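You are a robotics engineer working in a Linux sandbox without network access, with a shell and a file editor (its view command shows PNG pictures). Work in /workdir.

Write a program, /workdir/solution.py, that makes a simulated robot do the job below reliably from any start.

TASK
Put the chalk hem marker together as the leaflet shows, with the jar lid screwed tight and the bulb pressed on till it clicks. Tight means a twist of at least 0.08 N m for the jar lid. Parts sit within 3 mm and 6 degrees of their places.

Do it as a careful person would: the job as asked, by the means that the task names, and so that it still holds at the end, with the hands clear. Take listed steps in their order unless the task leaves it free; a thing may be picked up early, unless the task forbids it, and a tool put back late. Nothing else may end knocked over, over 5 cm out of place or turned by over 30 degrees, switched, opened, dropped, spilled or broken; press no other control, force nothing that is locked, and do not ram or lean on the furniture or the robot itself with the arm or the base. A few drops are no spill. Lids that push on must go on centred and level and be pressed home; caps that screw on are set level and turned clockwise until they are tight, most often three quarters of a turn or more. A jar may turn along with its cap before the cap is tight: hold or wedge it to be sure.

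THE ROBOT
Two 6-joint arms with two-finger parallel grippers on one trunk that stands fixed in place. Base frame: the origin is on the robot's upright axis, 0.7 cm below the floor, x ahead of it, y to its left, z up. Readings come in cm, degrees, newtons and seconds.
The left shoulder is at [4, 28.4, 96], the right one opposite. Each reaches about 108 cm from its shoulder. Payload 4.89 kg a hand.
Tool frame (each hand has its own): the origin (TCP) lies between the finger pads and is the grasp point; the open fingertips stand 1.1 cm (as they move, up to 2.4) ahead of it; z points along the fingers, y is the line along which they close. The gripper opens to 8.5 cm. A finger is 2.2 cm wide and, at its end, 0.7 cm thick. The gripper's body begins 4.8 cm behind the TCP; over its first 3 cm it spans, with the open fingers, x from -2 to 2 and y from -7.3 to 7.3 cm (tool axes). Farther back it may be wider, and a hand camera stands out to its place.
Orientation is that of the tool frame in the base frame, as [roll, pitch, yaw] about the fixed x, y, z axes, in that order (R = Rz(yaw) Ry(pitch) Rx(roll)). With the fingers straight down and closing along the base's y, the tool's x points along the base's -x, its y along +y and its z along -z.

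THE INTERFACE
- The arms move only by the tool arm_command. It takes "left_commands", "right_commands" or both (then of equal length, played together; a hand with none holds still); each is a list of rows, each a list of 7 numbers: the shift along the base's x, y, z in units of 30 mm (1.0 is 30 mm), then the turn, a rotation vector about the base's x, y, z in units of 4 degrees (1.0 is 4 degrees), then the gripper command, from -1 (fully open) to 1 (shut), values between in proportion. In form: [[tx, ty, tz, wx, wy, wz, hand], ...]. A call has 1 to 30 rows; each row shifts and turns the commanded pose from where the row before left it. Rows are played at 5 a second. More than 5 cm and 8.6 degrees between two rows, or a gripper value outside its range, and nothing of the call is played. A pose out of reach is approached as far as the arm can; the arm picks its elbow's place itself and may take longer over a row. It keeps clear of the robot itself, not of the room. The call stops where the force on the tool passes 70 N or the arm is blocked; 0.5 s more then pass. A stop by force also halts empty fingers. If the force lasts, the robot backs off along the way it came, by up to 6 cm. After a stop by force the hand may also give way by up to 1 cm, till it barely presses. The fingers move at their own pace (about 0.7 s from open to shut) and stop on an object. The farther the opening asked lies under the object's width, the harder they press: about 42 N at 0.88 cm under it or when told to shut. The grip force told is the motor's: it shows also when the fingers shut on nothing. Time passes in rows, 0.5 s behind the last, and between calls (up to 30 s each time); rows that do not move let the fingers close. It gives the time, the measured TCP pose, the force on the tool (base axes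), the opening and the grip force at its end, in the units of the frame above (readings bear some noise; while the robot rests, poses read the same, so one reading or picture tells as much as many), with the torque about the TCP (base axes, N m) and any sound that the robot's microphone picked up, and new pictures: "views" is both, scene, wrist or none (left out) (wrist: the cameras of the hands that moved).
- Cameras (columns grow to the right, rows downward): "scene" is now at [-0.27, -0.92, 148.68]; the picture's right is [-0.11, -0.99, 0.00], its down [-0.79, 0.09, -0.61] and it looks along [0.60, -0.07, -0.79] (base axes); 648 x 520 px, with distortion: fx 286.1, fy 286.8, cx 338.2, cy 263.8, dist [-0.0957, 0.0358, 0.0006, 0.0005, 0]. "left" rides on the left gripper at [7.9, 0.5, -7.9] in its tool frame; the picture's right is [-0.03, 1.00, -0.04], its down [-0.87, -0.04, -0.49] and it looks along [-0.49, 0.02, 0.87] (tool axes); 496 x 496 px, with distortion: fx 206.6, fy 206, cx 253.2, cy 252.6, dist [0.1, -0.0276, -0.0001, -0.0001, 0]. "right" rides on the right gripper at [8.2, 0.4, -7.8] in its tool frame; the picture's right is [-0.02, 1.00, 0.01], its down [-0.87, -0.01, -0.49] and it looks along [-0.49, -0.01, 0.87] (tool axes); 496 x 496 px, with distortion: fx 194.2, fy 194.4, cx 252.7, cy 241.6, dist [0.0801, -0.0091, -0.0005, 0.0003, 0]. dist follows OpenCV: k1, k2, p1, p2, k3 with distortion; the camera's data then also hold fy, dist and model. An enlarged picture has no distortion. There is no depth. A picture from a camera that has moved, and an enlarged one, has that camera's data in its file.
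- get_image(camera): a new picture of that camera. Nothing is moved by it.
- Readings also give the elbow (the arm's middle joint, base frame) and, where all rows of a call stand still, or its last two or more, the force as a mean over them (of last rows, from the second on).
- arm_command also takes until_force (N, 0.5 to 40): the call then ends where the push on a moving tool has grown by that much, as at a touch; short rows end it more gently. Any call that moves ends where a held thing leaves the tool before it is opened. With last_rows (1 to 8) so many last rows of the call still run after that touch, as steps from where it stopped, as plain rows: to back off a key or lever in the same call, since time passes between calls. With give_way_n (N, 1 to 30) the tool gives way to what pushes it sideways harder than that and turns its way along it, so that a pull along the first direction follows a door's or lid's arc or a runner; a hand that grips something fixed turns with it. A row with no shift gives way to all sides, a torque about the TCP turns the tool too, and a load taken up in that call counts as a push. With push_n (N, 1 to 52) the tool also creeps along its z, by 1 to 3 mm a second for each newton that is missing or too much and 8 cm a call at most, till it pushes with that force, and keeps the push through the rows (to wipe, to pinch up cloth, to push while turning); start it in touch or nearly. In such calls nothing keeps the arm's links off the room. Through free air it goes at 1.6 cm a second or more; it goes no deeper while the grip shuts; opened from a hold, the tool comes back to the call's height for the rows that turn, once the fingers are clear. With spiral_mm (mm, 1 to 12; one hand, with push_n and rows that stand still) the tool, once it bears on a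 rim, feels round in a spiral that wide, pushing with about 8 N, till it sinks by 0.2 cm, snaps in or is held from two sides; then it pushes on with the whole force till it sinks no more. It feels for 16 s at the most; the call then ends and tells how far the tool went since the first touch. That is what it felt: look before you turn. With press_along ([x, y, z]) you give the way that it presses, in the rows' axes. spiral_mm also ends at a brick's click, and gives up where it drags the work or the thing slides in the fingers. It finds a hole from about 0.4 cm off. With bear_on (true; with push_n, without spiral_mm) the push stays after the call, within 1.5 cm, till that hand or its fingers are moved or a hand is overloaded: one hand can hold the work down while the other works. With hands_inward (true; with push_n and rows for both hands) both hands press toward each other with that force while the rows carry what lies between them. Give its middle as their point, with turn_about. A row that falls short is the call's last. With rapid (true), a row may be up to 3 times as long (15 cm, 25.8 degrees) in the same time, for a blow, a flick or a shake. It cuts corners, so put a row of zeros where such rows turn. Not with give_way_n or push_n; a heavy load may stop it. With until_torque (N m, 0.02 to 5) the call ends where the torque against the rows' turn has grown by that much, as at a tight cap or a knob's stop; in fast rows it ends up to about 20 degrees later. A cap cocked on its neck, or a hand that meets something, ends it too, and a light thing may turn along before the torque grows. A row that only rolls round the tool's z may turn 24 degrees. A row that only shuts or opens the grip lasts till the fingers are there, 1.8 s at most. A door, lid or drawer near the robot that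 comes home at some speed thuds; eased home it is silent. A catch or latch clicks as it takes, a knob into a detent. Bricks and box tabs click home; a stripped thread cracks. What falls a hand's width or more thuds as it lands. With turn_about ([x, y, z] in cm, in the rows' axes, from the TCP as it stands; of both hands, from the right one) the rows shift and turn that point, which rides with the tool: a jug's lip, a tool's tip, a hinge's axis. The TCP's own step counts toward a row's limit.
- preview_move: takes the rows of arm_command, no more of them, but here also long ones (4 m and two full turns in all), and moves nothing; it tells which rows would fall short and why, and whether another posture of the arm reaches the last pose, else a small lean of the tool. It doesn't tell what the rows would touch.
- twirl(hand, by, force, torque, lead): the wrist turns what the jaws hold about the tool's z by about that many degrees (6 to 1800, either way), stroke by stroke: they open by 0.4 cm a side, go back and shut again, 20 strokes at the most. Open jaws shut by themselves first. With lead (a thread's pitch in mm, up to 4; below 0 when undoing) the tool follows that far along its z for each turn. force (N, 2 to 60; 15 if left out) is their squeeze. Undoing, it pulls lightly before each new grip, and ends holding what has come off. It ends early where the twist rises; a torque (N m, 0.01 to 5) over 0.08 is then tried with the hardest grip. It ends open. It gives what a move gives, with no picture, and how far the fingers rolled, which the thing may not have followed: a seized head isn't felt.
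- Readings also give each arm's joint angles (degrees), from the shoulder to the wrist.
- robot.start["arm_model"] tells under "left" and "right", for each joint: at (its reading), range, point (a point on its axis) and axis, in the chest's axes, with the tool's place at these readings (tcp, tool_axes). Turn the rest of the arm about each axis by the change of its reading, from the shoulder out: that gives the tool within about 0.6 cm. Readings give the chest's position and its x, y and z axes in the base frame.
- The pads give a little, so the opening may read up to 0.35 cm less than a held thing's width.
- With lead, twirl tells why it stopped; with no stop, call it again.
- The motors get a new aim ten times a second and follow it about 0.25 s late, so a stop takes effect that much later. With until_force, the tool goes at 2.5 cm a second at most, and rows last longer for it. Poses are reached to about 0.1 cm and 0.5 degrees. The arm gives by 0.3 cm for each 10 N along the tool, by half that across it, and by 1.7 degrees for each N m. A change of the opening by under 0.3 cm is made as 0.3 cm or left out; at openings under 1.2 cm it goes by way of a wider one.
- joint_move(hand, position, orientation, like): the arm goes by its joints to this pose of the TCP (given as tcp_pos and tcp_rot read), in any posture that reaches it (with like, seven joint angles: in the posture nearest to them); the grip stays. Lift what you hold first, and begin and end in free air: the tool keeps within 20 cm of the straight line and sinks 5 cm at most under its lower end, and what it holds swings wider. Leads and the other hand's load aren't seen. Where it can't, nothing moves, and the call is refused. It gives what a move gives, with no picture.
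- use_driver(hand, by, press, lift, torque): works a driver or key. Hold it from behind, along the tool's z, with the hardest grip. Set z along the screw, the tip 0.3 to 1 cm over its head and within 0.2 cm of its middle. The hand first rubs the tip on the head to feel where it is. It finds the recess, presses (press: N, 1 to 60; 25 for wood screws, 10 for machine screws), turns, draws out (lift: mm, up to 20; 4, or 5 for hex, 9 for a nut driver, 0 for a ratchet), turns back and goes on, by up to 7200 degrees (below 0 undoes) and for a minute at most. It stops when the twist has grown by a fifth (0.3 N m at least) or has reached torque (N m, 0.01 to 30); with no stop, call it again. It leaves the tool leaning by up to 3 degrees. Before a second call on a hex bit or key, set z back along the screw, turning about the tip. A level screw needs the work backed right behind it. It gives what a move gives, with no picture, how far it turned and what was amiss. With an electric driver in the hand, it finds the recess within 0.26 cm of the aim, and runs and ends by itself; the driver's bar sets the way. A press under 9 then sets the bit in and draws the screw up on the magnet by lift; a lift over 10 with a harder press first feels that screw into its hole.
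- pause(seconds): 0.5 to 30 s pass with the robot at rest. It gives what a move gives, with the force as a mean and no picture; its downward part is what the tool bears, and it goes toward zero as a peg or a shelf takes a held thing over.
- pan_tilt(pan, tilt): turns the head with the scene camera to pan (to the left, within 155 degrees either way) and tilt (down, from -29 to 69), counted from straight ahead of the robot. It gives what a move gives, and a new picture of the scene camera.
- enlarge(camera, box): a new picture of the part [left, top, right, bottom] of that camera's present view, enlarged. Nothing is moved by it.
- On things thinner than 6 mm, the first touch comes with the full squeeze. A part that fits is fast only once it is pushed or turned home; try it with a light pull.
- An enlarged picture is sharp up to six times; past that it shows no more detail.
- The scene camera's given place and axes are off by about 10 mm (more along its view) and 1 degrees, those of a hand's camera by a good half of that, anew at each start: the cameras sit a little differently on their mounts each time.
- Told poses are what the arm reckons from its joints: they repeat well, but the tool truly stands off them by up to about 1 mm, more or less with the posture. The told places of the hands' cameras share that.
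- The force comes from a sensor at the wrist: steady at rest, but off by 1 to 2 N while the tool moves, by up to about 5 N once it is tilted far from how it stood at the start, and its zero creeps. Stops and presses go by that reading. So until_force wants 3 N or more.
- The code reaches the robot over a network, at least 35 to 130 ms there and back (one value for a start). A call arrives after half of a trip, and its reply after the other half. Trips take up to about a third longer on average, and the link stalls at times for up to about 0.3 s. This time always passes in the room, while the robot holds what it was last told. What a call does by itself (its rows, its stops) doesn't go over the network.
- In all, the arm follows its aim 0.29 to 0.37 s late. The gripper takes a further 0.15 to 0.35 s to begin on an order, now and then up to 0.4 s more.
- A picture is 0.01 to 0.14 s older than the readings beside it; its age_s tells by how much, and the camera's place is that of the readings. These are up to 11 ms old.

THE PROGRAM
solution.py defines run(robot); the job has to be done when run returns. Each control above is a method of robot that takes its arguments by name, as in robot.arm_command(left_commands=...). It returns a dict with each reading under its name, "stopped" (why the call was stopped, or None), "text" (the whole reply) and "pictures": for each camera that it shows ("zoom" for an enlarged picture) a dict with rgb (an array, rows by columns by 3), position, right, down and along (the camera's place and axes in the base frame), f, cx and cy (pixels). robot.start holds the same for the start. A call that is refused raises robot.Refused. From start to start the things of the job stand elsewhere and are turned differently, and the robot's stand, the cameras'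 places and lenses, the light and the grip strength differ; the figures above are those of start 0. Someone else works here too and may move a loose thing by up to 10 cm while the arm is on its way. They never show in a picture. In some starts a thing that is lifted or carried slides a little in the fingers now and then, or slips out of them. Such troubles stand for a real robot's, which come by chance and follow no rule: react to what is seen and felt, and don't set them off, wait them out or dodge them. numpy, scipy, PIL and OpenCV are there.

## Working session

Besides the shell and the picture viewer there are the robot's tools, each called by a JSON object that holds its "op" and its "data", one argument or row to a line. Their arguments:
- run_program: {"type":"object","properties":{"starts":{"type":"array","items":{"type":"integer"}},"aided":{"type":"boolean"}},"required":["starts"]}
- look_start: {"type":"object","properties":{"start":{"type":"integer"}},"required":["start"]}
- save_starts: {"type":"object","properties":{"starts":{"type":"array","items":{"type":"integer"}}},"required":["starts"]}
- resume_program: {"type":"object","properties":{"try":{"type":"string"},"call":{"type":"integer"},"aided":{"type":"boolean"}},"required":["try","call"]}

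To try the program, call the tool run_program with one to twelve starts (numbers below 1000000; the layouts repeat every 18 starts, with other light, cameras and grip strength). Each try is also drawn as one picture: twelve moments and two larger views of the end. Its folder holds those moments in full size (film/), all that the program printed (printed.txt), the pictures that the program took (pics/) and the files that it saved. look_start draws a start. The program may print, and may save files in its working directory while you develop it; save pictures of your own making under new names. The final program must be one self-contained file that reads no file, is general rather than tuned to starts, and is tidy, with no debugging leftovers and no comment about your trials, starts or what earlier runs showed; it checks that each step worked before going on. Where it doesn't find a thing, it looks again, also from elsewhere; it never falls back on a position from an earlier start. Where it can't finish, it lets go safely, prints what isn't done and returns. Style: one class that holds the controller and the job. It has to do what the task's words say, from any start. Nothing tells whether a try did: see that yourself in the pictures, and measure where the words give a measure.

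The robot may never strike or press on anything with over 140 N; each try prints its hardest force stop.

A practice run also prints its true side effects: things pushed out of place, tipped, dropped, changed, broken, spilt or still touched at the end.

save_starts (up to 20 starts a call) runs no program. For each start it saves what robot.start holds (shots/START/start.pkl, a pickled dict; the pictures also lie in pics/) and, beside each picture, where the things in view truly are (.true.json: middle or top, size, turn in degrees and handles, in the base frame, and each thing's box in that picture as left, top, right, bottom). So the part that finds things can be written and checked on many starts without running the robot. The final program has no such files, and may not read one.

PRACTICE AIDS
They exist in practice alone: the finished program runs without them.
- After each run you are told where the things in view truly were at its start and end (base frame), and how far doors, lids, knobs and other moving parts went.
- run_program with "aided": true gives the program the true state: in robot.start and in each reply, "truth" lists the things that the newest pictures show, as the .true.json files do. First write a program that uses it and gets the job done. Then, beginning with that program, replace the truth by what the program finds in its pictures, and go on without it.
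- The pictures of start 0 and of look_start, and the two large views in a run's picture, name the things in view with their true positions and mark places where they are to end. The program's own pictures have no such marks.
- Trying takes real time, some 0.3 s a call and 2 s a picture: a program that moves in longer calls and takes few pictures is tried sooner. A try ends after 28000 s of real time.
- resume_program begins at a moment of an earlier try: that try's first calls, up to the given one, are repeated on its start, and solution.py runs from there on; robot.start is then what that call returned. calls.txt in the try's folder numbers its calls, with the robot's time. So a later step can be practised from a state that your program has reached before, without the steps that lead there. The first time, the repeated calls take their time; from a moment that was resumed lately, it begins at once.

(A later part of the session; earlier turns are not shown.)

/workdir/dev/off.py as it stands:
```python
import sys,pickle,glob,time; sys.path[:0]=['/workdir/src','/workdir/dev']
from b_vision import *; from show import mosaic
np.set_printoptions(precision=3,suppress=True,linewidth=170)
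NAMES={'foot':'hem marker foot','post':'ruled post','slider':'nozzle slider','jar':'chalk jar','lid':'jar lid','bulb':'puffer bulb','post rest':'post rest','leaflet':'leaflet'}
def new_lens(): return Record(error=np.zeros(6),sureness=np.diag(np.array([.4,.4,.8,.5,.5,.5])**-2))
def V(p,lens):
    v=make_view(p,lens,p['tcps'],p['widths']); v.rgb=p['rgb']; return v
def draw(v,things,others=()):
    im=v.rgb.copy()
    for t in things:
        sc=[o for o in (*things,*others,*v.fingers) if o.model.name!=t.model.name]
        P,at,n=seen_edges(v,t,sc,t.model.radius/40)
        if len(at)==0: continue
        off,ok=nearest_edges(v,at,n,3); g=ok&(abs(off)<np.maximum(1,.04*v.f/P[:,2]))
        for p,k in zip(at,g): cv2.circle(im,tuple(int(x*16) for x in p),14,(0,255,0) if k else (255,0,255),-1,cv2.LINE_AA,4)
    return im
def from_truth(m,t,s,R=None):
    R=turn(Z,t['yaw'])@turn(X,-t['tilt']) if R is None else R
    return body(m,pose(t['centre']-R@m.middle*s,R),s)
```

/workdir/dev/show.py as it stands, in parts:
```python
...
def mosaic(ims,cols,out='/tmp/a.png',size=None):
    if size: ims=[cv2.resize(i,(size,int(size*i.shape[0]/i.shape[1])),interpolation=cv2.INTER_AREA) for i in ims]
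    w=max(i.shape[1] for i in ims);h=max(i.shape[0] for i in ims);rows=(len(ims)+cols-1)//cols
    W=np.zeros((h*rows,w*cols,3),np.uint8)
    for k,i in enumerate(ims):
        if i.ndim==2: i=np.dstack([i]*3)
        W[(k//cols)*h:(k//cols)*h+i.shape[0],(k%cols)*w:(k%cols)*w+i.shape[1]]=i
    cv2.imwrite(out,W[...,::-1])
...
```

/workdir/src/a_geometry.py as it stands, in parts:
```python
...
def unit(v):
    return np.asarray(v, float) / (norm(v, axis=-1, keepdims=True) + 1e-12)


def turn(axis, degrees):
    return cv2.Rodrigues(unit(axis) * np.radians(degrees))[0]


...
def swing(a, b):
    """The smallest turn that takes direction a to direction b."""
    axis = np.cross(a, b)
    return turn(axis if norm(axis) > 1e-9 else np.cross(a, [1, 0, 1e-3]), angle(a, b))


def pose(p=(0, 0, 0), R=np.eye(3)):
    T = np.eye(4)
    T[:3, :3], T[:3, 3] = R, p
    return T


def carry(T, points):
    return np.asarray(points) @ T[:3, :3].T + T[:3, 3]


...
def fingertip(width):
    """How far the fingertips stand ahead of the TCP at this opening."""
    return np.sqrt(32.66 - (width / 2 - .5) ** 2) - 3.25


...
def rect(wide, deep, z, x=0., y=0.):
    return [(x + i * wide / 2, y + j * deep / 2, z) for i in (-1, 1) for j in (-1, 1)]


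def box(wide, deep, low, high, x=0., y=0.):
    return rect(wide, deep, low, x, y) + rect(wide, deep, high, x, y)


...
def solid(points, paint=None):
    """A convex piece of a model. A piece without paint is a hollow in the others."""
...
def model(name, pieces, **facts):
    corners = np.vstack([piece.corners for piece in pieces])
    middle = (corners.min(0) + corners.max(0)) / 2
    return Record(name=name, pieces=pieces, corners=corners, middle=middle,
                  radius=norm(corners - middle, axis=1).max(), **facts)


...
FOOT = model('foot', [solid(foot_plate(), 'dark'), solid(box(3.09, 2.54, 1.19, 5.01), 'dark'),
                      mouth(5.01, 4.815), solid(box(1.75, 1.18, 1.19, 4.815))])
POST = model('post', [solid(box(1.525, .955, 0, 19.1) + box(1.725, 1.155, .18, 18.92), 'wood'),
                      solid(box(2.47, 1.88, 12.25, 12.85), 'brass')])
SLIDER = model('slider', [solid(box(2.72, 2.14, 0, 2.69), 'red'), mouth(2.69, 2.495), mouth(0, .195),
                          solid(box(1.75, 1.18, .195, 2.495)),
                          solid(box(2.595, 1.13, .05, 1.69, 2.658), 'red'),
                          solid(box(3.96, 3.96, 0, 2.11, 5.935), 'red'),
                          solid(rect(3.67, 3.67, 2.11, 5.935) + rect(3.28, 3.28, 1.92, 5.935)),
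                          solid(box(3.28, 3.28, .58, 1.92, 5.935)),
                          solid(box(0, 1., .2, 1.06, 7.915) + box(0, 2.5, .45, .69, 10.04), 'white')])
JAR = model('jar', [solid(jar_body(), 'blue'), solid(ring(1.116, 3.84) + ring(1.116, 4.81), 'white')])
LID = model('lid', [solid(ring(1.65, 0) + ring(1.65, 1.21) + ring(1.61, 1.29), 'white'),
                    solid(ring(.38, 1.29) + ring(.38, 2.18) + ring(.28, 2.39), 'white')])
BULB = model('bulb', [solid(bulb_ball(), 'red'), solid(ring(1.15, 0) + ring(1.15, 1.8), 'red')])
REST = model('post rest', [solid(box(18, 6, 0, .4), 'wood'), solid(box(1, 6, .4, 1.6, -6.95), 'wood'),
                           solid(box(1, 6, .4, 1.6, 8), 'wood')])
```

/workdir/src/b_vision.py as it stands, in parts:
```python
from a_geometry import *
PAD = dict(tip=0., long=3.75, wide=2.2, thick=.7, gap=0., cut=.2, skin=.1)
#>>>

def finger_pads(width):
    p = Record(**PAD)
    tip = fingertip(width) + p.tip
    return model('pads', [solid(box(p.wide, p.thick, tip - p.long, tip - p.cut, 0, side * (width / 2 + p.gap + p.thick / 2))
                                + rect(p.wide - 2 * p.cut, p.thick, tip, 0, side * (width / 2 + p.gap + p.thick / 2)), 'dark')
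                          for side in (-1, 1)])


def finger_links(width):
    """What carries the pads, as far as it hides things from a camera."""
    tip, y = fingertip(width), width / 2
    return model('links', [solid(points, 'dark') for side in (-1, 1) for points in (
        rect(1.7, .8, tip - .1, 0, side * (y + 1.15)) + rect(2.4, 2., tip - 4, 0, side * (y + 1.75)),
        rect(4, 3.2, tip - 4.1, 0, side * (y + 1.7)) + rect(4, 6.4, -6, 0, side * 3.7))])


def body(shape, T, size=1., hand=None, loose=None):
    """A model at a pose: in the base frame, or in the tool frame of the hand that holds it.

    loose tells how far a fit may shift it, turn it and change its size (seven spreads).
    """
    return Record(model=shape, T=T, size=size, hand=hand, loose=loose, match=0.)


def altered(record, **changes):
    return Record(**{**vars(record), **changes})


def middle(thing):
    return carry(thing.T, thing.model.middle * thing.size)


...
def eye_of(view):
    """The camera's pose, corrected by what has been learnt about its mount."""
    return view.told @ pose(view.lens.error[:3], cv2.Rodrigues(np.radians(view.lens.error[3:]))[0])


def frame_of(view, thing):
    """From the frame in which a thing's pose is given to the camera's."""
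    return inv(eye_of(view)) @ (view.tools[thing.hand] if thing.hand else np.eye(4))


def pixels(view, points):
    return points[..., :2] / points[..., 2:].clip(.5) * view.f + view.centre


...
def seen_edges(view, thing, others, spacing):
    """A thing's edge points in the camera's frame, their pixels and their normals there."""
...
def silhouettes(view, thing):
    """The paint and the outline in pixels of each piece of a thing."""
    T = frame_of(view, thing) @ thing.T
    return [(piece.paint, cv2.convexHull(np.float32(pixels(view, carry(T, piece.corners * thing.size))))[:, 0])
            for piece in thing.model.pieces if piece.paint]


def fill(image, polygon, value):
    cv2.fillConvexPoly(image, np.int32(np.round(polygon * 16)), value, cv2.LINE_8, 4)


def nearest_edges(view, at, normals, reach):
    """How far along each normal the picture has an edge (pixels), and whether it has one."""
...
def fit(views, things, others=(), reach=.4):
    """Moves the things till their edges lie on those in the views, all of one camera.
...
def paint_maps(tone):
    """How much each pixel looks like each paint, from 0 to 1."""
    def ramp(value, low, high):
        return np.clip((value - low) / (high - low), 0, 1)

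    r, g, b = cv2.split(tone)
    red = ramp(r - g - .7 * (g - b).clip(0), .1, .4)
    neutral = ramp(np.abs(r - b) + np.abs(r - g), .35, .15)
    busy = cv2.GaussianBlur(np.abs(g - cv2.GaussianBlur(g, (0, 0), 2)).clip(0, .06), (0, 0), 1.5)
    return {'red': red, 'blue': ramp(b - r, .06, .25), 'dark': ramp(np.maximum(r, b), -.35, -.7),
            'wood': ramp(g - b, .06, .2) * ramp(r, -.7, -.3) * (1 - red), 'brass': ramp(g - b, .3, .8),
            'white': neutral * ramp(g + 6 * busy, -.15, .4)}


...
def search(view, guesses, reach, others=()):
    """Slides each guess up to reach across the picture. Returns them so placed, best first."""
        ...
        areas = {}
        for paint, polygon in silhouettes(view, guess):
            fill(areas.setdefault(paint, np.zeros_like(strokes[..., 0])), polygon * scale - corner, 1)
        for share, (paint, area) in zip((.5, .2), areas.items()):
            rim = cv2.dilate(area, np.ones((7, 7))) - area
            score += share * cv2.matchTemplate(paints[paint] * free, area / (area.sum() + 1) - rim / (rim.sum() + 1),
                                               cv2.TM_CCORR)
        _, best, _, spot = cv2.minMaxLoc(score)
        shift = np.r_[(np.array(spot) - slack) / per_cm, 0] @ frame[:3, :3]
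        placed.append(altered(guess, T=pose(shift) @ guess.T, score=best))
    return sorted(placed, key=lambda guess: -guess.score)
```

View /tmp/a.png

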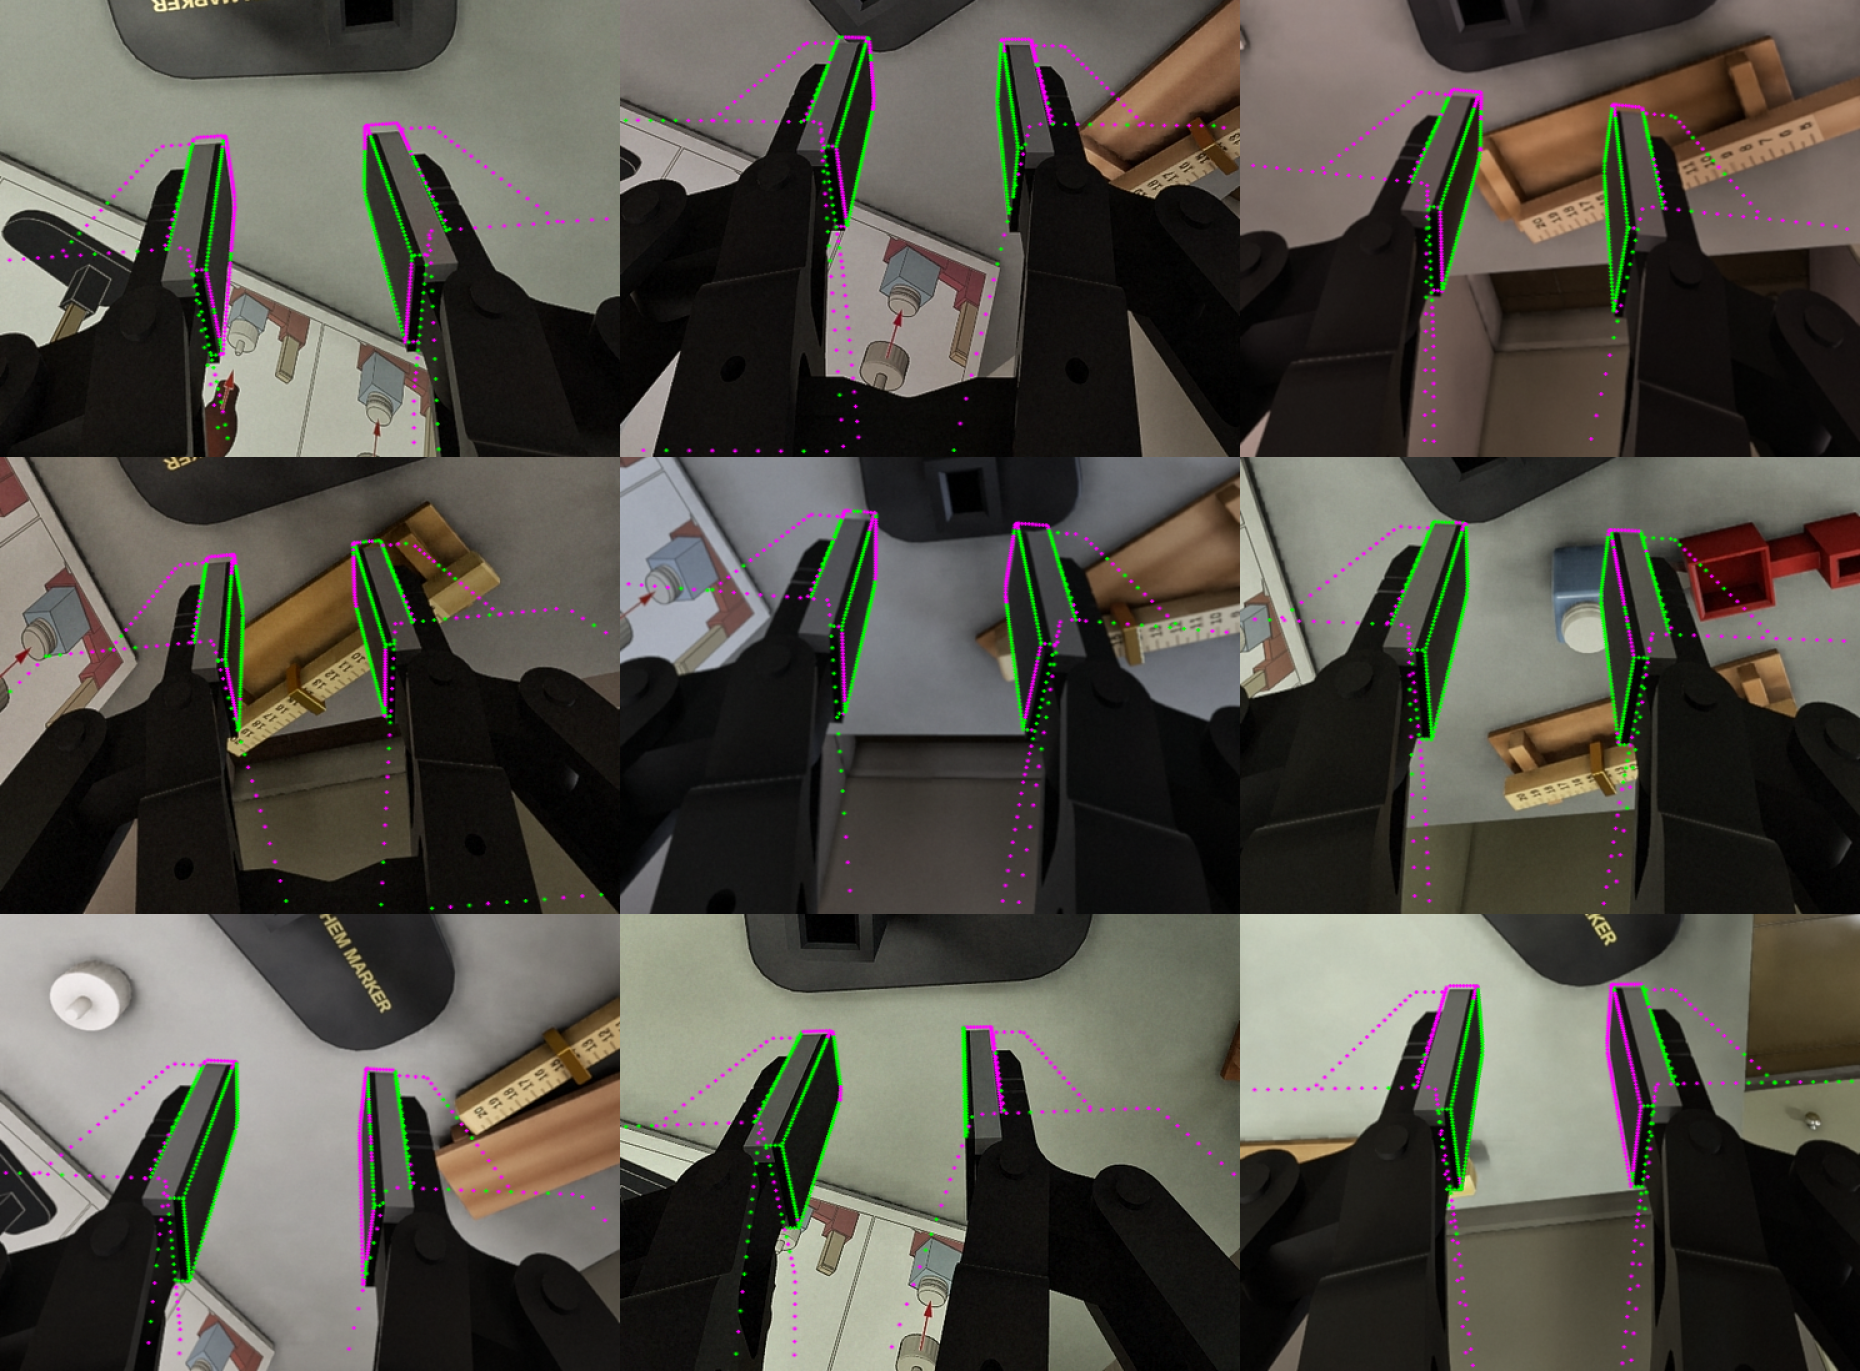

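```bash
cd /workdir && python - <<'EOF'
import re
s=open('src/b_vision.py').read()
a=s.index('def finger_pads'); b=s.index('def body(')
s=s[:a]+'''def finger_pads(width):
    p = Record(**PAD)
    tip = fingertip(width) + p.tip
    return model('pads', [solid(box(p.wide, thick, tip - p.long, tip - p.cut, 0, side * (width / 2 + p.gap + y))
                                + rect(p.wide - 2 * p.cut, thick, tip, 0, side * (width / 2 + p.gap + y)), 'dark')
                          for side in (-1, 1) for y, thick in ((p.skin / 2, p.skin), (p.skin + p.thick / 2, p.thick))])


def finger_links(width):
    """What carries the pads, as far as it hides things from a camera."""
    tip, y = fingertip(width), width / 2
    return model('links', [solid(points, 'dark') for side in (-1, 1) for points in (
        rect(1.6, .7, tip - .4, 0, side * (y + 1.1)) + rect(1.6, 1.1, tip - 4, 0, side * (y + 1.3)),
        rect(1.6, 3.2, tip - 3.85, 0, side * (y + 1.7)) + rect(2.8, 1.3, tip - 3.95, 0, side * (y + .8))
        + rect(4, 6.4, -6, 0, side * 3.7))])


'''+s[b:]
s=s.replace("PAD = dict(tip=0., long=3.75, wide=2.2, thick=.7, gap=0., cut=.2, skin=.1)","PAD = dict(tip=-.05, long=3.75, wide=2.2, thick=.55, gap=0., cut=.2, skin=.18)")
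open('src/b_vision.py','w').write(s)
EOF
cat > dev/pad2.py <<'EOF'
from off import *
import b_vision
res=pickle.load(open('dev/cal.pkl','rb')); PAD=b_vision.PAD
data=[]
for p,_,e,S in res:
    v=V(p,Record(error=e.copy(),sureness=S)); data.append((v,p['cam'],p['widths'][p['cam']],e,S))
def cost():
    c=[]
    for v,h,w,e,S in data:
        t=body(finger_pads(w),np.eye(4),hand=h); P,at,n=seen_edges(v,t,[f for f in v.fingers if f.model.name=='links'],.08); off,ok=nearest_edges(v,at,n,4)
        c.append(np.where(ok,1/(1+(off/.7)**2),0).mean())
    return np.mean(c)
for it,st in enumerate((.04,.03,.02,.02,.01,.01)):
    D=[]
    for v,h,w,e,S in data:
        v.lens.error=e.copy(); t=body(finger_pads(w),np.eye(4),hand=h,loose=[0]*7); v.lens.error,_=fit([v],[t],reach=.15)
        D.append((inv(v.tools[h])@v.told)[:3,:3]@(v.lens.error-e)[:3])
    D=np.array(D)
    if it<2:
        for v,h,w,e,S in data: v.lens.error=e.copy()
    else:
        m=np.mean([v.lens.error-e for v,h,w,e,S in data],0)
        for v,*_ in data: v.lens.error=v.lens.error-m
    c0=cost()
    for k in PAD:
        for sg in (1,-1):
            while True:
                PAD[k]+=sg*st; c=cost()
                if c>c0: c0=c
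                else: PAD[k]-=sg*st; break
    print(round(c0,3),{k:round(x,3) for k,x in PAD.items()},D.mean(0),D.std(0))
ims=[]
for v,h,w,e,S in data[:4]:
    im=draw(v,[body(finger_pads(w),np.eye(4),hand=h)]); ims.append(cv2.resize(im[170:470,80:420],None,fx=2.5,fy=2.5))
mosaic(ims[:2],2)
EOF
time python dev/pad2.py
```

```text
0.507 {'tip': -0.17, 'long': 3.75, 'wide': 2.04, 'thick': 0.55, 'gap': 0.0, 'cut': 0.2, 'skin': 0.18} [ 0.016 -0.003  0.013] [0.006 0.02  0.007]
0.507 {'tip': -0.17, 'long': 3.75, 'wide': 2.04, 'thick': 0.55, 'gap': 0.0, 'cut': 0.2, 'skin': 0.18} [-0.004  0.002 -0.001] [0.013 0.027 0.01 ]
0.678 {'tip': -0.17, 'long': 3.77, 'wide': 2.06, 'thick': 0.53, 'gap': 0.0, 'cut': 0.22, 'skin': 0.18} [-0.004  0.002 -0.001] [0.013 0.027 0.01 ]
0.695 {'tip': -0.15, 'long': 3.79, 'wide': 2.08, 'thick': 0.53, 'gap': 0.0, 'cut': 0.26, 'skin': 0.18} [-0.008  0.001 -0.004] [0.018 0.028 0.009]
0.696 {'tip': -0.15, 'long': 3.78, 'wide': 2.08, 'thick': 0.52, 'gap': 0.0, 'cut': 0.26, 'skin': 0.18} [-0.004  0.    -0.003] [0.018 0.028 0.008]
0.705 {'tip': -0.15, 'long': 3.78, 'wide': 2.1, 'thick': 0.52, 'gap': 0.0, 'cut': 0.28, 'skin': 0.18} [-0.01   0.    -0.004] [0.019 0.028 0.009]
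real	0m5.907s
user	0m5.945s
sys	0m0.084s
```

View /tmp/a.png

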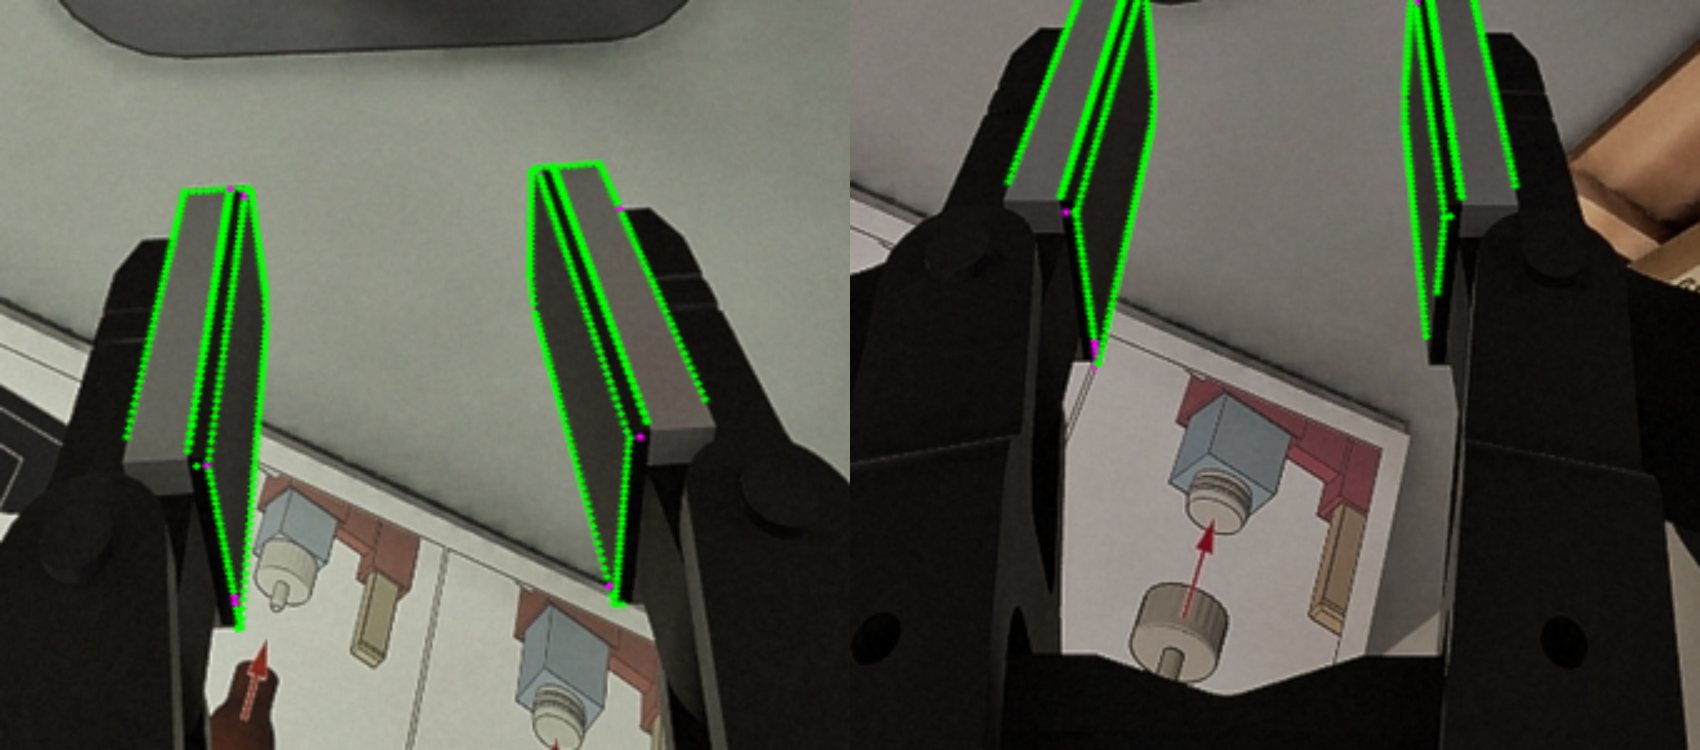

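```bash
cd /workdir && python - <<'EOF'
s=open('src/b_vision.py').read()
s=s.replace("""        rect(1.6, 3.2, tip - 3.85, 0, side * (y + 1.7)) + rect(2.8, 1.3, tip - 3.95, 0, side * (y + .8))
        + rect(4, 6.4, -6, 0, side * 3.7))])""","""        rect(1.6, 3.2, tip - 4.1, 0, side * (y + 1.7)) + rect(4, 1.3, tip - 6, 0, side * (y + .5))
        + rect(4, 6.4, -6, 0, side * 3.7))])""")
s=s.replace("PAD = dict(tip=-.05, long=3.75, wide=2.2, thick=.55, gap=0., cut=.2, skin=.18)","PAD = dict(tip=-.15, long=3.7, wide=2.1, thick=.52, gap=0., cut=.28, skin=.18)")
open('src/b_vision.py','w').write(s)
EOF
cat >> dev/pad2.py <<'EOF'
print('scratch')
for (p,_,e,S) in res:
    h=p['cam']; lens=new_lens(); v=V(p,lens); v.fingers=v.fingers[1::2]
    t=body(finger_pads(p['widths'][h]),np.eye(4),hand=h,loose=[.01,.03,.01,0,0,0,.003])
    F=frame_of(v,t); ray=unit(middle(t)-inv(F)[:3,3]); out=[]
    for g in search(v,[altered(t,T=pose(ray*d)) for d in np.arange(-2.4,2.5,.3)],2.)[:3]:
        lens.error=np.r_[-F[:3,:3]@g.T[:3,3],0,0,0]; k=altered(t); ee,SS=fit([v],[k],reach=.2); out.append((k.match,ee,SS,g.score))
    m,ee,SS,sc=max(out,key=lambda o:o[0])
    lens.error=ee; A=eye_of(v); lens.error=e; B=eye_of(v)
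    print([round(o[0],2) for o in out],ee-e,np.sqrt(np.diag(inv(SS)))[3:],carry(inv(B)@A,[0,0,12])-[0,0,12],carry(inv(B)@A,[0,0,20])-[0,0,20])
EOF
python dev/pad2.py | tail -12
```

```text
0.658 {'tip': -0.22, 'long': 3.7, 'wide': 2.1, 'thick': 0.52, 'gap': 0.0, 'cut': 0.2, 'skin': 0.18} [-0.003 -0.    -0.005] [0.018 0.028 0.007]
0.66 {'tip': -0.22, 'long': 3.7, 'wide': 2.11, 'thick': 0.52, 'gap': 0.0, 'cut': 0.2, 'skin': 0.18} [-0.005 -0.    -0.005] [0.018 0.028 0.007]
scratch
[np.float64(0.27), np.float64(0.22), np.float64(0.24)] [-0.116 -0.527 -2.958  0.426 -0.222 -0.448] [0.437 0.35  0.37 ] [-0.152 -0.596 -2.963] [-0.183 -0.655 -2.963]
[np.float64(0.29), np.float64(0.31), np.float64(0.18)] [ 0.284 -0.879 -2.567  0.081 -0.38  -0.064] [0.439 0.364 0.395] [ 0.213 -0.894 -2.567] [ 0.16  -0.906 -2.567]
[np.float64(0.56), np.float64(0.45), np.float64(0.43)] [-0.256 -0.652 -1.292 -0.068  0.083  0.002] [0.434 0.25  0.347] [-0.23  -0.641 -1.292] [-0.218 -0.632 -1.292]
[np.float64(0.5), np.float64(0.55), np.float64(0.56)] [-0.294 -0.204 -0.773 -0.268  0.499 -0.37 ] [0.429 0.245 0.286] [-0.195 -0.151 -0.77 ] [-0.126 -0.114 -0.771]
[np.float64(0.3), np.float64(0.35), np.float64(0.32)] [-0.091 -0.816 -2.822  0.72   0.223 -0.705] [0.444 0.3   0.395] [-0.061 -0.928 -2.834] [-0.031 -1.028 -2.835]
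[np.float64(0.45), np.float64(0.45), np.float64(0.35)] [-0.089 -0.638 -2.241 -0.177 -0.402 -0.11 ] [0.424 0.267 0.328] [-0.173 -0.605 -2.24 ] [-0.229 -0.58  -2.24 ]
[np.float64(0.49), np.float64(0.34), np.float64(0.33)] [-0.089 -0.423 -1.77   0.41  -0.005 -0.393] [0.45  0.234 0.302] [-0.079 -0.495 -1.774] [-0.08  -0.552 -1.775]
[np.float64(0.51), np.float64(0.52), np.float64(0.48)] [ 0.029  0.181  0.794  0.072 -0.201  0.039] [0.436 0.233 0.319] [-0.007  0.164  0.794] [-0.035  0.154  0.793]
[np.float64(0.3), np.float64(0.29), np.float64(0.18)] [ 0.05  -0.935 -2.596 -0.101 -0.254  0.315] [0.449 0.337 0.405] [ 0.012 -0.919 -2.594] [-0.024 -0.905 -2.594]
```

```bash
cd /workdir && python - <<'EOF'
s=open('src/b_vision.py').read()
s=s.replace("""        shift = np.r_[(np.array(spot) - slack) / per_cm, 0] @ frame[:3, :3]
""","""        shift = np.r_[np.array(spot) - slack, 0] * carry(frame, middle(guess))[2] / (view.f * scale) @ frame[:3, :3]
""")
open('src/b_vision.py','w').write(s)
s=open('dev/pad2.py').read()
s=s.replace("for g in search(v,[","for g in search(altered(v,fingers=[]),[").replace("[round(o[0],2) for o in out]","np.array([o[0] for o in out])")
open('dev/pad2.py','w').write(s)
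EOF
python dev/pad2.py | tail -9
```

```text
[0.27  0.975 0.291] [-0.027  0.078 -0.025  0.479  0.063 -0.506] [0.359 0.197 0.219] [-0.013 -0.022 -0.025] [-0.005 -0.089 -0.025]
[0.285 0.302 0.16 ] [ 0.281 -0.893 -2.562  0.065 -0.365 -0.031] [0.444 0.361 0.406] [ 0.213 -0.904 -2.562] [ 0.162 -0.914 -2.562]
[0.674 0.684 0.434] [ 0.167 -0.211 -0.474 -0.276 -0.318  0.356] [0.398 0.214 0.263] [ 0.103 -0.154 -0.473] [ 0.059 -0.115 -0.474]
[0.951 0.345 0.715] [-0.018 -0.005 -0.004 -0.057  0.039 -0.037] [0.379 0.186 0.223] [-0.01   0.007 -0.004] [-0.005  0.014 -0.004]
[0.305 0.27  0.324] [-0.086 -0.864 -1.805  0.838  0.047 -0.87 ] [0.433 0.339 0.366] [-0.093 -1.014 -1.817] [-0.088 -1.131 -1.818]
[0.329 0.486 0.427] [-0.255 -0.201 -0.807 -0.167  0.387 -0.931] [0.438 0.277 0.343] [-0.173 -0.167 -0.808] [-0.119 -0.145 -0.808]
[0.617 0.379 0.396] [ 0.221 -0.08  -0.373  0.341 -0.483  0.183] [0.407 0.25  0.316] [ 0.122 -0.149 -0.373] [ 0.055 -0.197 -0.373]
[0.801 0.553 0.325] [ 0.081  0.173 -0.48  -0.05  -0.082  0.108] [0.424 0.222 0.287] [ 0.062  0.184 -0.48 ] [ 0.05   0.191 -0.48 ]
[0.281 0.184 0.256] [ 0.053 -0.893 -2.69  -0.109 -0.269  0.287] [0.451 0.341 0.431] [ 0.012 -0.875 -2.688] [-0.026 -0.86  -2.688]
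```

```bash
cd /workdir && cat > dev/pad3.py <<'EOF'
from off import *
import b_vision
b_vision.PAD.update(tip=-.22,cut=.2,long=3.65)
res=pickle.load(open('dev/cal.pkl','rb'))
for (p,_,e,S) in res:
    h=p['cam']; lens=new_lens(); v=V(p,lens); v.fingers=v.fingers[1::2]
    t=body(finger_pads(p['widths'][h]),np.eye(4),hand=h,loose=[.01,.03,.01,0,0,0,.003])
    F=frame_of(v,t); ray=unit(middle(t)-inv(F)[:3,3]); out=[]
    for g in search(altered(v,fingers=[]),[altered(t,T=pose(F[2,:3]*d)) for d in sorted(np.arange(-2.4,2.5,.2),key=abs)],2.)[:5]:
        lens.error=np.r_[-F[:3,:3]@g.T[:3,3],0,0,0]; k=altered(t); ee,SS=fit([v],[k],reach=.25); out.append((k.match,ee,SS,g.score))
    m,ee,SS,sc=max(out,key=lambda o:o[0])
    lens.error=ee; A=eye_of(v); lens.error=e; B=eye_of(v)
    print(np.array([o[0] for o in out]).round(2),np.array([o[3] for o in out]).round(2),ee-e,carry(inv(B)@A,[0,0,20])-[0,0,20])
EOF
python dev/pad3.py
```

```text
[0.97 0.97 0.97 0.28 0.97] [0.85 0.81 0.79 0.79 0.77] [-0.031  0.035  0.007  0.236  0.086 -0.521] [-0.    -0.048  0.007]
[0.36 0.7  0.31 0.37 0.7 ] [0.78 0.77 0.76 0.76 0.76] [ 0.235 -0.119 -0.502 -0.107 -0.445  0.293] [ 0.081 -0.082 -0.502]
[0.96 0.67 0.96 0.67 0.96] [0.76 0.73 0.73 0.71 0.69] [ 0.041 -0.009 -0.073 -0.049 -0.127  0.198] [-0.003  0.008 -0.073]
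[0.95 0.95 0.95 0.95 0.52] [0.67 0.67 0.65 0.65 0.64] [-0.02  -0.035  0.033 -0.157  0.042 -0.052] [-0.005  0.02   0.034]
[0.28 0.71 0.31 0.42 0.32] [0.72 0.7  0.7  0.69 0.69] [-0.191 -0.03  -0.299  0.632  0.349 -0.651] [-0.072 -0.245 -0.301]
[0.69 0.71 0.97 0.51 0.97] [0.78 0.78 0.76 0.76 0.75] [-0.063  0.096 -0.109  0.002  0.116 -0.441] [-0.021  0.095 -0.11 ]
[0.96 0.96 0.42 0.32 0.96] [0.85 0.83 0.82 0.82 0.81] [ 0.03   0.131 -0.099  0.29  -0.17   0.213] [-0.028  0.031 -0.098]
[0.41 0.98 0.4  0.98 0.98] [0.77 0.76 0.75 0.75 0.75] [ 0.089  0.052 -0.133 -0.053 -0.252  0.105] [ 0.001  0.07  -0.133]
[0.96 0.96 0.96 0.96 0.19] [0.84 0.82 0.81 0.8  0.8 ] [-0.041  0.06  -0.129 -0.032  0.025  0.001] [-0.032  0.071 -0.129]
```

```bash
cd /workdir && cat > dev/pad3.py <<'EOF'
from off import *
import b_vision
b_vision.PAD.update(tip=-.22,cut=.2,long=3.65)
res=pickle.load(open('dev/cal.pkl','rb'))
for name,fn in (('log',lambda x:np.log(x+60)),('lin',lambda x:x/150),('sq',lambda x:(x/130)**1.6)):
  for wmode in (0,1):
    E=[]
    for (p,_,e,S) in res:
        h=p['cam']; lens=new_lens(); v=V(p,lens); v.fingers=v.fingers[1::2]; v.edges=cv2.GaussianBlur(fn(p['rgb'].astype(np.float32)),(0,0),.8)
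        t=body(finger_pads(3.3 if wmode else p['widths'][h]),np.eye(4),hand=h,loose=[.01,.03,.01,0,0,0,.003])
        lens.error=e.copy(); ee,SS=fit([v],[t],reach=.1); B=eye_of(v); lens.error=ee; A=eye_of(v)
        E.append(np.r_[t.match,carry(inv(B)@A,[0,0,12])-[0,0,12],(ee-e)[3:]])
    E=np.array(E); print(name,wmode,E.mean(0),E.std(0),E[:,3])
EOF
python dev/pad3.py
```

```text
log 0 [ 0.954 -0.002  0.027 -0.046  0.03  -0.035 -0.033] [0.028 0.024 0.036 0.073 0.055 0.139 0.188] [ 0.016 -0.112 -0.078  0.022  0.063 -0.114  0.035 -0.122 -0.121]
log 1 [ 0.951 -0.004  0.032 -0.019  0.058 -0.011 -0.016] [0.028 0.02  0.051 0.083 0.089 0.105 0.181] [-0.023 -0.137  0.066 -0.06   0.103  0.043 -0.022  0.012 -0.157]
lin 0 [ 0.954 -0.001  0.034 -0.057  0.011 -0.04  -0.017] [0.009 0.024 0.039 0.069 0.049 0.139 0.197] [ 0.018 -0.113 -0.078  0.021  0.063 -0.115 -0.05  -0.125 -0.131]
lin 1 [ 0.948 -0.003  0.037 -0.029  0.041 -0.012 -0.012] [0.016 0.021 0.05  0.09  0.09  0.106 0.185] [-0.023 -0.137  0.072 -0.062  0.106  0.044 -0.095  0.011 -0.175]
sq 0 [ 0.937  0.     0.037 -0.058  0.005 -0.041 -0.008] [0.016 0.024 0.04  0.071 0.054 0.137 0.2  ] [ 0.021 -0.112 -0.076  0.022  0.067 -0.113 -0.072 -0.128 -0.132]
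sq 1 [ 0.932 -0.003  0.042 -0.026  0.006 -0.025 -0.011] [0.022 0.021 0.05  0.104 0.061 0.112 0.188] [-0.021 -0.137  0.124 -0.063  0.113  0.051 -0.135  0.01  -0.178]
```

```bash
cd /workdir && python - <<'EOF'
s=open('src/b_vision.py').read()
a=s.index('PAD = dict'); b=s.index('def finger_links')
s=s[:a]+'''#>>>


def finger_pads(width):
    tip = fingertip(width)
    return model('pads', [solid(box(2.1, thick, tip - 3.87, tip - .42, 0, side * (width / 2 + y))
                                + rect(1.7, thick, tip - .22, 0, side * (width / 2 + y)), 'plain')
                          for side in (-1, 1) for y, thick in ((.09, .18), (.44, .52))])


'''+s[b:]
s=s.replace("""'white': neutral * ramp(g + 6 * busy, -.15, .4)}""","""'white': neutral * ramp(g + 6 * busy, -.15, .4), 'plain': 0 * g}""")
s+='''

# ---------------------------------------------------------------- the table from above

PLAN_CORNER, PLAN_CELLS, PLAN_CELL = np.array([15., -100]), (230, 340), .5


def plan_view(view, image, z):
    """The image as it would lie on the level z, seen from straight above."""
    to_camera = inv(eye_of(view))[:3] @ [[PLAN_CELL, 0, PLAN_CORNER[0]], [0, PLAN_CELL, PLAN_CORNER[1]],
                                         [0, 0, z], [0, 0, 1]]
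    to_pixels = np.array([[view.f, 0, view.centre[0]], [0, view.f, view.centre[1]], [0, 0, 1]]) @ to_camera
    return cv2.warpPerspective(np.float32(image), to_pixels, PLAN_CELLS, flags=cv2.INTER_LINEAR | cv2.WARP_INVERSE_MAP)


def covered(view, things):
    mask = np.zeros(view.extent[::-1], np.float32)
    for thing in things:
        for _, polygon in silhouettes(view, thing):
            fill(mask, polygon, 1)
    return mask


def blobs(view, shape, z, others, count):
    """The places on the level z that stand out most in the model's paint."""
    paint = paint_maps(view.tone)[shape.pieces[0].paint]
    plan = plan_view(view, cv2.GaussianBlur(paint, (0, 0), 1.5), z)
    spread = min(shape.radius / 2.2, 3) / PLAN_CELL
    merit = cv2.GaussianBlur(plan, (0, 0), spread)
    merit -= np.sqrt(cv2.GaussianBlur(plan ** 2, (0, 0), 2 * spread))
    merit = cv2.GaussianBlur(plan, (0, 0), spread) - cv2.GaussianBlur(plan, (0, 0), 2 * spread)
    merit *= cv2.erode(plan_view(view, 1 - covered(view, (*others, *view.fingers)), z), np.ones((3, 3)))
    rows, columns = np.nonzero((merit == cv2.dilate(merit, np.ones((11, 11)))) & (merit > .02))
    order = np.argsort(-merit[rows, columns])[:count]
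    return np.c_[np.c_[columns, rows][order] * PLAN_CELL + PLAN_CORNER, np.full(len(order), z)]


def resting(shape, size, table, up, yaw, place):
    """The model lying on the table with its direction `up` upward and its middle over a place."""
    R = turn(Z, yaw) @ swing(up, Z)
    origin = place - R @ shape.middle * size
    origin[2] = table - (shape.corners @ R[2]).min() * size
    return body(shape, pose(origin, R), size, loose=[1, 1, 1, 3, 3, 10, 0])
'''
open('src/b_vision.py','w').write(s)
s=open('src/a_geometry.py').read()
s=s.replace("solid(box(1.75, 1.18, 1.19, 4.815))])","solid(box(1.75, 1.18, 1.19, 4.815))],\n             lies=[(Z, 360)])")
s=s.replace("'brass')])","'brass')], lies=[(Y, 360), (X, 360)])")
s=s.replace("10.04), 'white')])","10.04), 'white')],\n               lies=[(Z, 360), ((-.09, 0, -1), 360), ((.08, 1, 0), 360), ((.08, -1, 0), 360), (X, 360)])")
s=s.replace("4.81), 'white')])","4.81), 'white')],\n            lies=[(Z, 90), (X, 360), (-Z, 90)])")
s=s.replace("2.39), 'white')])","2.39), 'white')],\n            lies=[(Z, 1), ((.64, 0, -.77), 360), (X, 360)])")
s=s.replace("1.8), 'red')])","1.8), 'red')],\n             lies=[((.97, 0, .247), 360), (Z, 1)])")
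s=s.replace("1.6, 8), 'wood')])","1.6, 8), 'wood')], lies=[(Z, 360), (-Z, 180)])")
open('src/a_geometry.py','w').write(s)
EOF
cat > dev/det.py <<'EOF'
from off import *
ims=[]
def coarse(v,m,s,tz,others,n,lies):
    out=[]
    for p in blobs(v,m,tz+1.5,others,n):
        step=36/m.radius
        out.append(search(v,[resting(m,s,tz,up,y,p) for up,per in lies for y in np.arange(0,per,step)],m.radius*.5+1,others)[0])
    return sorted(out,key=lambda g:-g.score)
if __name__=='__main__':
  for d in sorted(glob.glob('runs/009*')):
    L=pickle.load(open(d+'/log.pkl','rb')); TR=L[-1]['truth']; tr=TR['hem marker foot']; s=tr['size'][0]/15.7; tz=tr['centre'][2]-2.505*s
    lens=new_lens(); v=V(L[3],lens); print(d)
    for m in (FOOT,POST,SLIDER,JAR,LID,BULB,REST):
        t0=time.time(); C=coarse(v,m,1 if m is FOOT else s,73.85 if m is FOOT else tz,[],40 if m is LID else 7,m.lies[:1]); c=np.array(TR[NAMES[m.name]]['centre'])
        txt=''
        for g in C[:4]:
            g.loose=[1,1,3,3,3,10,0]; err=norm((middle(g)-c)[:2]); fit([v],[g],reach=.5); txt+=f" [{'*' if err<4 else ''}{g.score:.2f} {g.match:.2f}]"
        print(f'  {m.name:9s} {time.time()-t0:.1f}s',txt)
        if m is FOOT:
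            g=C[0]; e=eye_of(v); r=unit(middle(g)-e[:3,3]); dd=c-middle(g); dd-=r*(r@dd); lens.error[:3]+=dd@e[:3,:3]
EOF
python dev/det.py
```

```text
runs/009_start108
  foot      2.4s  [*1.00 0.68] [0.52 0.39] [0.49 0.40] [0.49 0.33]
  post      3.0s  [*0.99 0.89] [0.77 0.78] [0.76 0.74] [0.74 0.26]
  slider    2.2s  [*1.11 0.69] [0.66 0.38] [0.45 0.34] [0.35 0.43]
  jar       0.3s  [*1.06 0.87] [0.55 0.42] [0.52 0.67] [0.44 0.44]
  lid       0.3s  [*1.05 0.89] [0.56 0.54] [0.50 0.54] [0.47 0.54]
  bulb      0.7s  [*1.13 0.92] [0.76 0.48] [0.69 0.51] [0.67 0.48]
  post rest 2.6s  [*0.79 0.70] [0.75 0.27] [0.49 0.44] [0.48 0.45]
runs/009_start109
  foot      2.5s  [*1.09 0.88] [0.56 0.36] [0.52 0.32] [0.44 0.33]
  post      3.1s  [*0.86 0.88] [0.81 0.49] [0.52 0.24] [0.47 0.31]
  slider    2.3s  [*1.16 0.74] [0.57 0.37] [0.42 0.30] [0.39 0.39]
  jar       0.3s  [*1.14 0.90] [0.51 0.57] [0.49 0.47] [0.48 0.53]
  lid       0.2s  [*0.86 0.70] [0.55 0.54] [0.47 0.61] [0.45 0.48]
  bulb      0.7s  [*1.12 0.93] [0.72 0.58] [0.68 0.49] [0.67 0.42]
  post rest 2.6s  [*0.75 0.60] [0.50 0.42] [0.43 0.38] [0.38 0.53]
runs/009_start111
  foot      2.3s  [*1.16 0.90] [0.58 0.38] [0.51 0.30] [0.48 0.26]
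  post      3.0s  [*0.88 0.82] [0.83 0.54] [0.81 0.78] [0.78 0.74]
  slider    2.2s  [*1.12 0.71] [0.65 0.37] [0.39 0.24] [0.39 0.49]
  jar       0.3s  [*1.12 0.84] [0.68 0.45] [0.42 0.53] [0.41 0.31]
  lid       0.3s  [*0.93 0.84] [0.50 0.74] [0.49 0.52] [0.46 0.52]
  bulb      0.8s  [*1.24 0.96] [0.77 0.53] [0.72 0.55] [0.69 0.47]
  post rest 2.6s  [*0.63 0.53] [0.60 0.48] [0.48 0.41] [0.43 0.49]
runs/009_start112
  foot      2.5s  [*1.24 0.88] [0.56 0.34] [0.49 0.29] [0.42 0.16]
  post      3.0s  [0.79 0.68] [0.77 0.60] [0.72 0.30] [0.65 0.30]
  slider    2.2s  [*1.15 0.71] [0.61 0.35] [0.49 0.36] [0.39 0.33]
  jar       0.3s  [*1.17 0.83] [0.57 0.55] [0.49 0.35] [0.39 0.56]
  lid       0.2s  [*0.96 0.89] [0.64 0.44] [0.43 0.36] [0.41 0.40]
  bulb      0.7s  [*1.24 0.90] [0.71 0.60] [0.70 0.53] [0.68 0.54]
  post rest 2.5s  [*0.66 0.59] [0.49 0.52] [0.47 0.41] [0.47 0.36]
runs/009_start113
  foot      2.4s  [*1.22 0.90] [0.57 0.35] [0.50 0.36] [0.47 0.44]
  post      3.1s  [*0.96 0.87] [0.78 0.61] [0.77 0.63] [0.71 0.63]
  slider    2.2s  [*1.17 0.72] [0.61 0.35] [0.43 0.22] [0.36 0.41]
  jar       0.2s  [*1.07 0.91] [0.59 0.63] [0.55 0.66] [0.41 0.29]
  lid       0.2s  [*0.90 0.80] [0.44 0.41] [0.39 0.49] [0.38 0.48]
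  bulb      0.7s  [*1.25 0.95] [0.89 0.72] [0.76 0.52] [0.66 0.52]
  post rest 2.5s  [*0.77 0.56] [0.52 0.36] [0.48 0.35] [0.44 0.44]
runs/009_start115
  foot      2.4s  [*1.25 0.90] [0.58 0.39] [0.57 0.35] [0.51 0.28]
  post      2.9s  [*0.88 0.91] [0.88 0.55] [0.81 0.51] [0.70 0.52]
  slider    2.1s  [*1.03 0.72] [0.56 0.29] [0.45 0.28] [0.37 0.38]
  jar       0.2s  [*1.06 0.91] [0.90 0.89] [0.46 0.64] [0.44 0.44]
  lid       0.2s  [*0.89 0.81] [0.58 0.49] [0.51 0.60] [0.47 0.41]
  bulb      0.7s  [*1.14 0.83] [0.79 0.45] [0.73 0.44] [0.72 0.57]
  post rest 2.5s  [*0.66 0.66] [0.60 0.35] [0.47 0.31] [0.34 0.36]
runs/009_start117
  foot      2.3s  [*1.27 0.90] [0.58 0.46] [0.51 0.52] [0.45 0.33]
  post      2.9s  [0.76 0.64] [0.71 0.61] [0.71 0.64] [0.50 0.33]
  slider    2.2s  [*1.12 0.71] [0.65 0.45] [0.44 0.31] [0.37 0.47]
  jar       0.2s  [*0.97 0.88] [0.51 0.45] [0.42 0.51] [0.36 0.36]
  lid       0.2s  [*0.85 0.88] [0.48 0.56] [0.45 0.44] [0.44 0.52]
  bulb      0.7s  [*1.30 0.97] [0.85 0.61] [0.68 0.55] [0.68 0.41]
  post rest 2.5s  [*0.77 0.67] [0.63 0.65] [0.45 0.55] [0.45 0.46]
runs/009_start119
  foot      2.3s  [*1.05 0.78] [0.56 0.36] [0.50 0.30] [0.49 0.50]
  post      2.9s  [*1.00 0.87] [0.76 0.76] [0.71 0.81] [0.65 0.76]
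  slider    2.2s  [*1.21 0.69] [0.71 0.46] [0.53 0.36] [0.37 0.53]
  jar       0.2s  [*1.11 0.93] [0.58 0.54] [0.55 0.62] [0.44 0.53]
  lid       0.2s  [*0.90 0.86] [0.49 0.53] [0.45 0.57] [0.44 0.57]
  bulb      0.7s  [*1.16 0.87] [0.77 0.65] [0.76 0.44] [0.66 0.59]
  post rest 2.6s  [*0.75 0.72] [0.73 0.45] [0.47 0.55] [0.44 0.54]
runs/009_start121
  foot      2.3s  [*1.02 0.81] [0.44 0.28] [0.44 0.29] [0.42 0.40]
  post      1.3s  [*0.84 0.93] [0.36 0.10] [0.23 0.20]
  slider    1.9s  [*1.09 0.75] [0.38 0.19] [0.36 0.34] [0.32 0.27]
  jar       0.2s  [*0.93 0.85] [0.40 0.53] [0.33 0.45] [0.29 0.48]
  lid       0.3s  [*0.76 0.73] [0.45 0.46] [0.34 0.50] [0.31 0.62]
  bulb      0.7s  [*1.13 0.95] [0.74 0.60] [0.60 0.53] [0.47 0.63]
  post rest 1.1s  [*0.59 0.41] [0.46 0.30] [0.31 0.16]
```

```bash
cd /workdir && cat > dev/postcol.py <<'EOF'
from det import *
ims=[];E=[]
for d in sorted(glob.glob('runs/009*')):
    L=pickle.load(open(d+'/log.pkl','rb')); TR=L[-1]['truth']; tr=TR['hem marker foot']; s=tr['size'][0]/15.7; tz=tr['centre'][2]-2.505*s
    lens=new_lens(); v=V(next(p for p in L if p['tag']=='ruled post'),lens); c=np.array(TR['ruled post']['centre'])
    G=search(v,[resting(POST,s,tz+1,Y,y,c.copy()) for y in np.arange(0,360,3)],4); g=G[0]; fl=next(h for h in G if h.T[:3,2]@g.T[:3,2]<0)
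    g.loose=[1,1,3,5,5,10,0]; fit([v],[g],reach=.4); v3=V(L[3],lens)
    T=frame_of(v,g)@g.T; xs,zs=np.meshgrid(np.arange(-2,2,.04),np.arange(-1,20.1,.04),indexing='ij')
    uv=np.float32(pixels(v,carry(T,np.dstack([xs,0*xs+.58,zs])*s))); ims.append(cv2.remap(v.rgb,uv,None,cv2.INTER_CUBIC))
    def col(P): return np.median(cv2.remap(v.tone,np.float32(pixels(v,carry(T,np.array(P)*s)))[None],None,cv2.INTER_LINEAR)[0],0)
    w=col([(x,.58,z) for x in (-.5,0,.5) for z in (1,1.5,2,2.5)]); b=col([(x,.94,12.55) for x in np.linspace(-.9,.9,7)])
    print(d[-3:],f'{g.score:.2f} flip {fl.score:.2f} m {g.match:.2f}',pixels(v3,carry(frame_of(v3,g),c)).round(),'wood',np.r_[w[0],-np.diff(w)].round(2),'brass',np.r_[b[0],-np.diff(b)].round(2))
mosaic(ims,3)
EOF
python dev/postcol.py
```

```text
108 0.93 flip 0.80 m 0.79 [194. 391.] wood [0.45 0.11 0.19] brass [0.35 0.23 0.5 ]
109 0.91 flip 0.74 m 0.85 [144. 333.] wood [0.29 0.1  0.2 ] brass [0.31 0.17 0.44]
111 0.83 flip 0.69 m 0.56 [138. 295.] wood [0.26 0.12 0.19] brass [0.1  0.25 0.52]
112 0.95 flip 0.74 m 0.90 [ 16. 438.] wood [0.33 0.09 0.32] brass [-0.    0.18  1.04]
113 0.85 flip 0.76 m 0.81 [146. 331.] wood [0.25 0.06 0.16] brass [0.28 0.11 0.48]
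115 0.95 flip 0.85 m 0.88 [149. 335.] wood [0.31 0.12 0.29] brass [0.03 0.24 0.59]
117 1.07 flip 0.91 m 0.43 [304. 331.] wood [0.17 0.09 0.21] brass [0.27 0.13 0.64]
119 1.13 flip 0.93 m 0.86 [252. 356.] wood [0.12 0.11 0.24] brass [0.33 0.07 0.52]
121 1.01 flip 0.74 m 0.93 [  7. 196.] wood [0.14 0.08 0.28] brass [-0.41  0.22  0.85]
```

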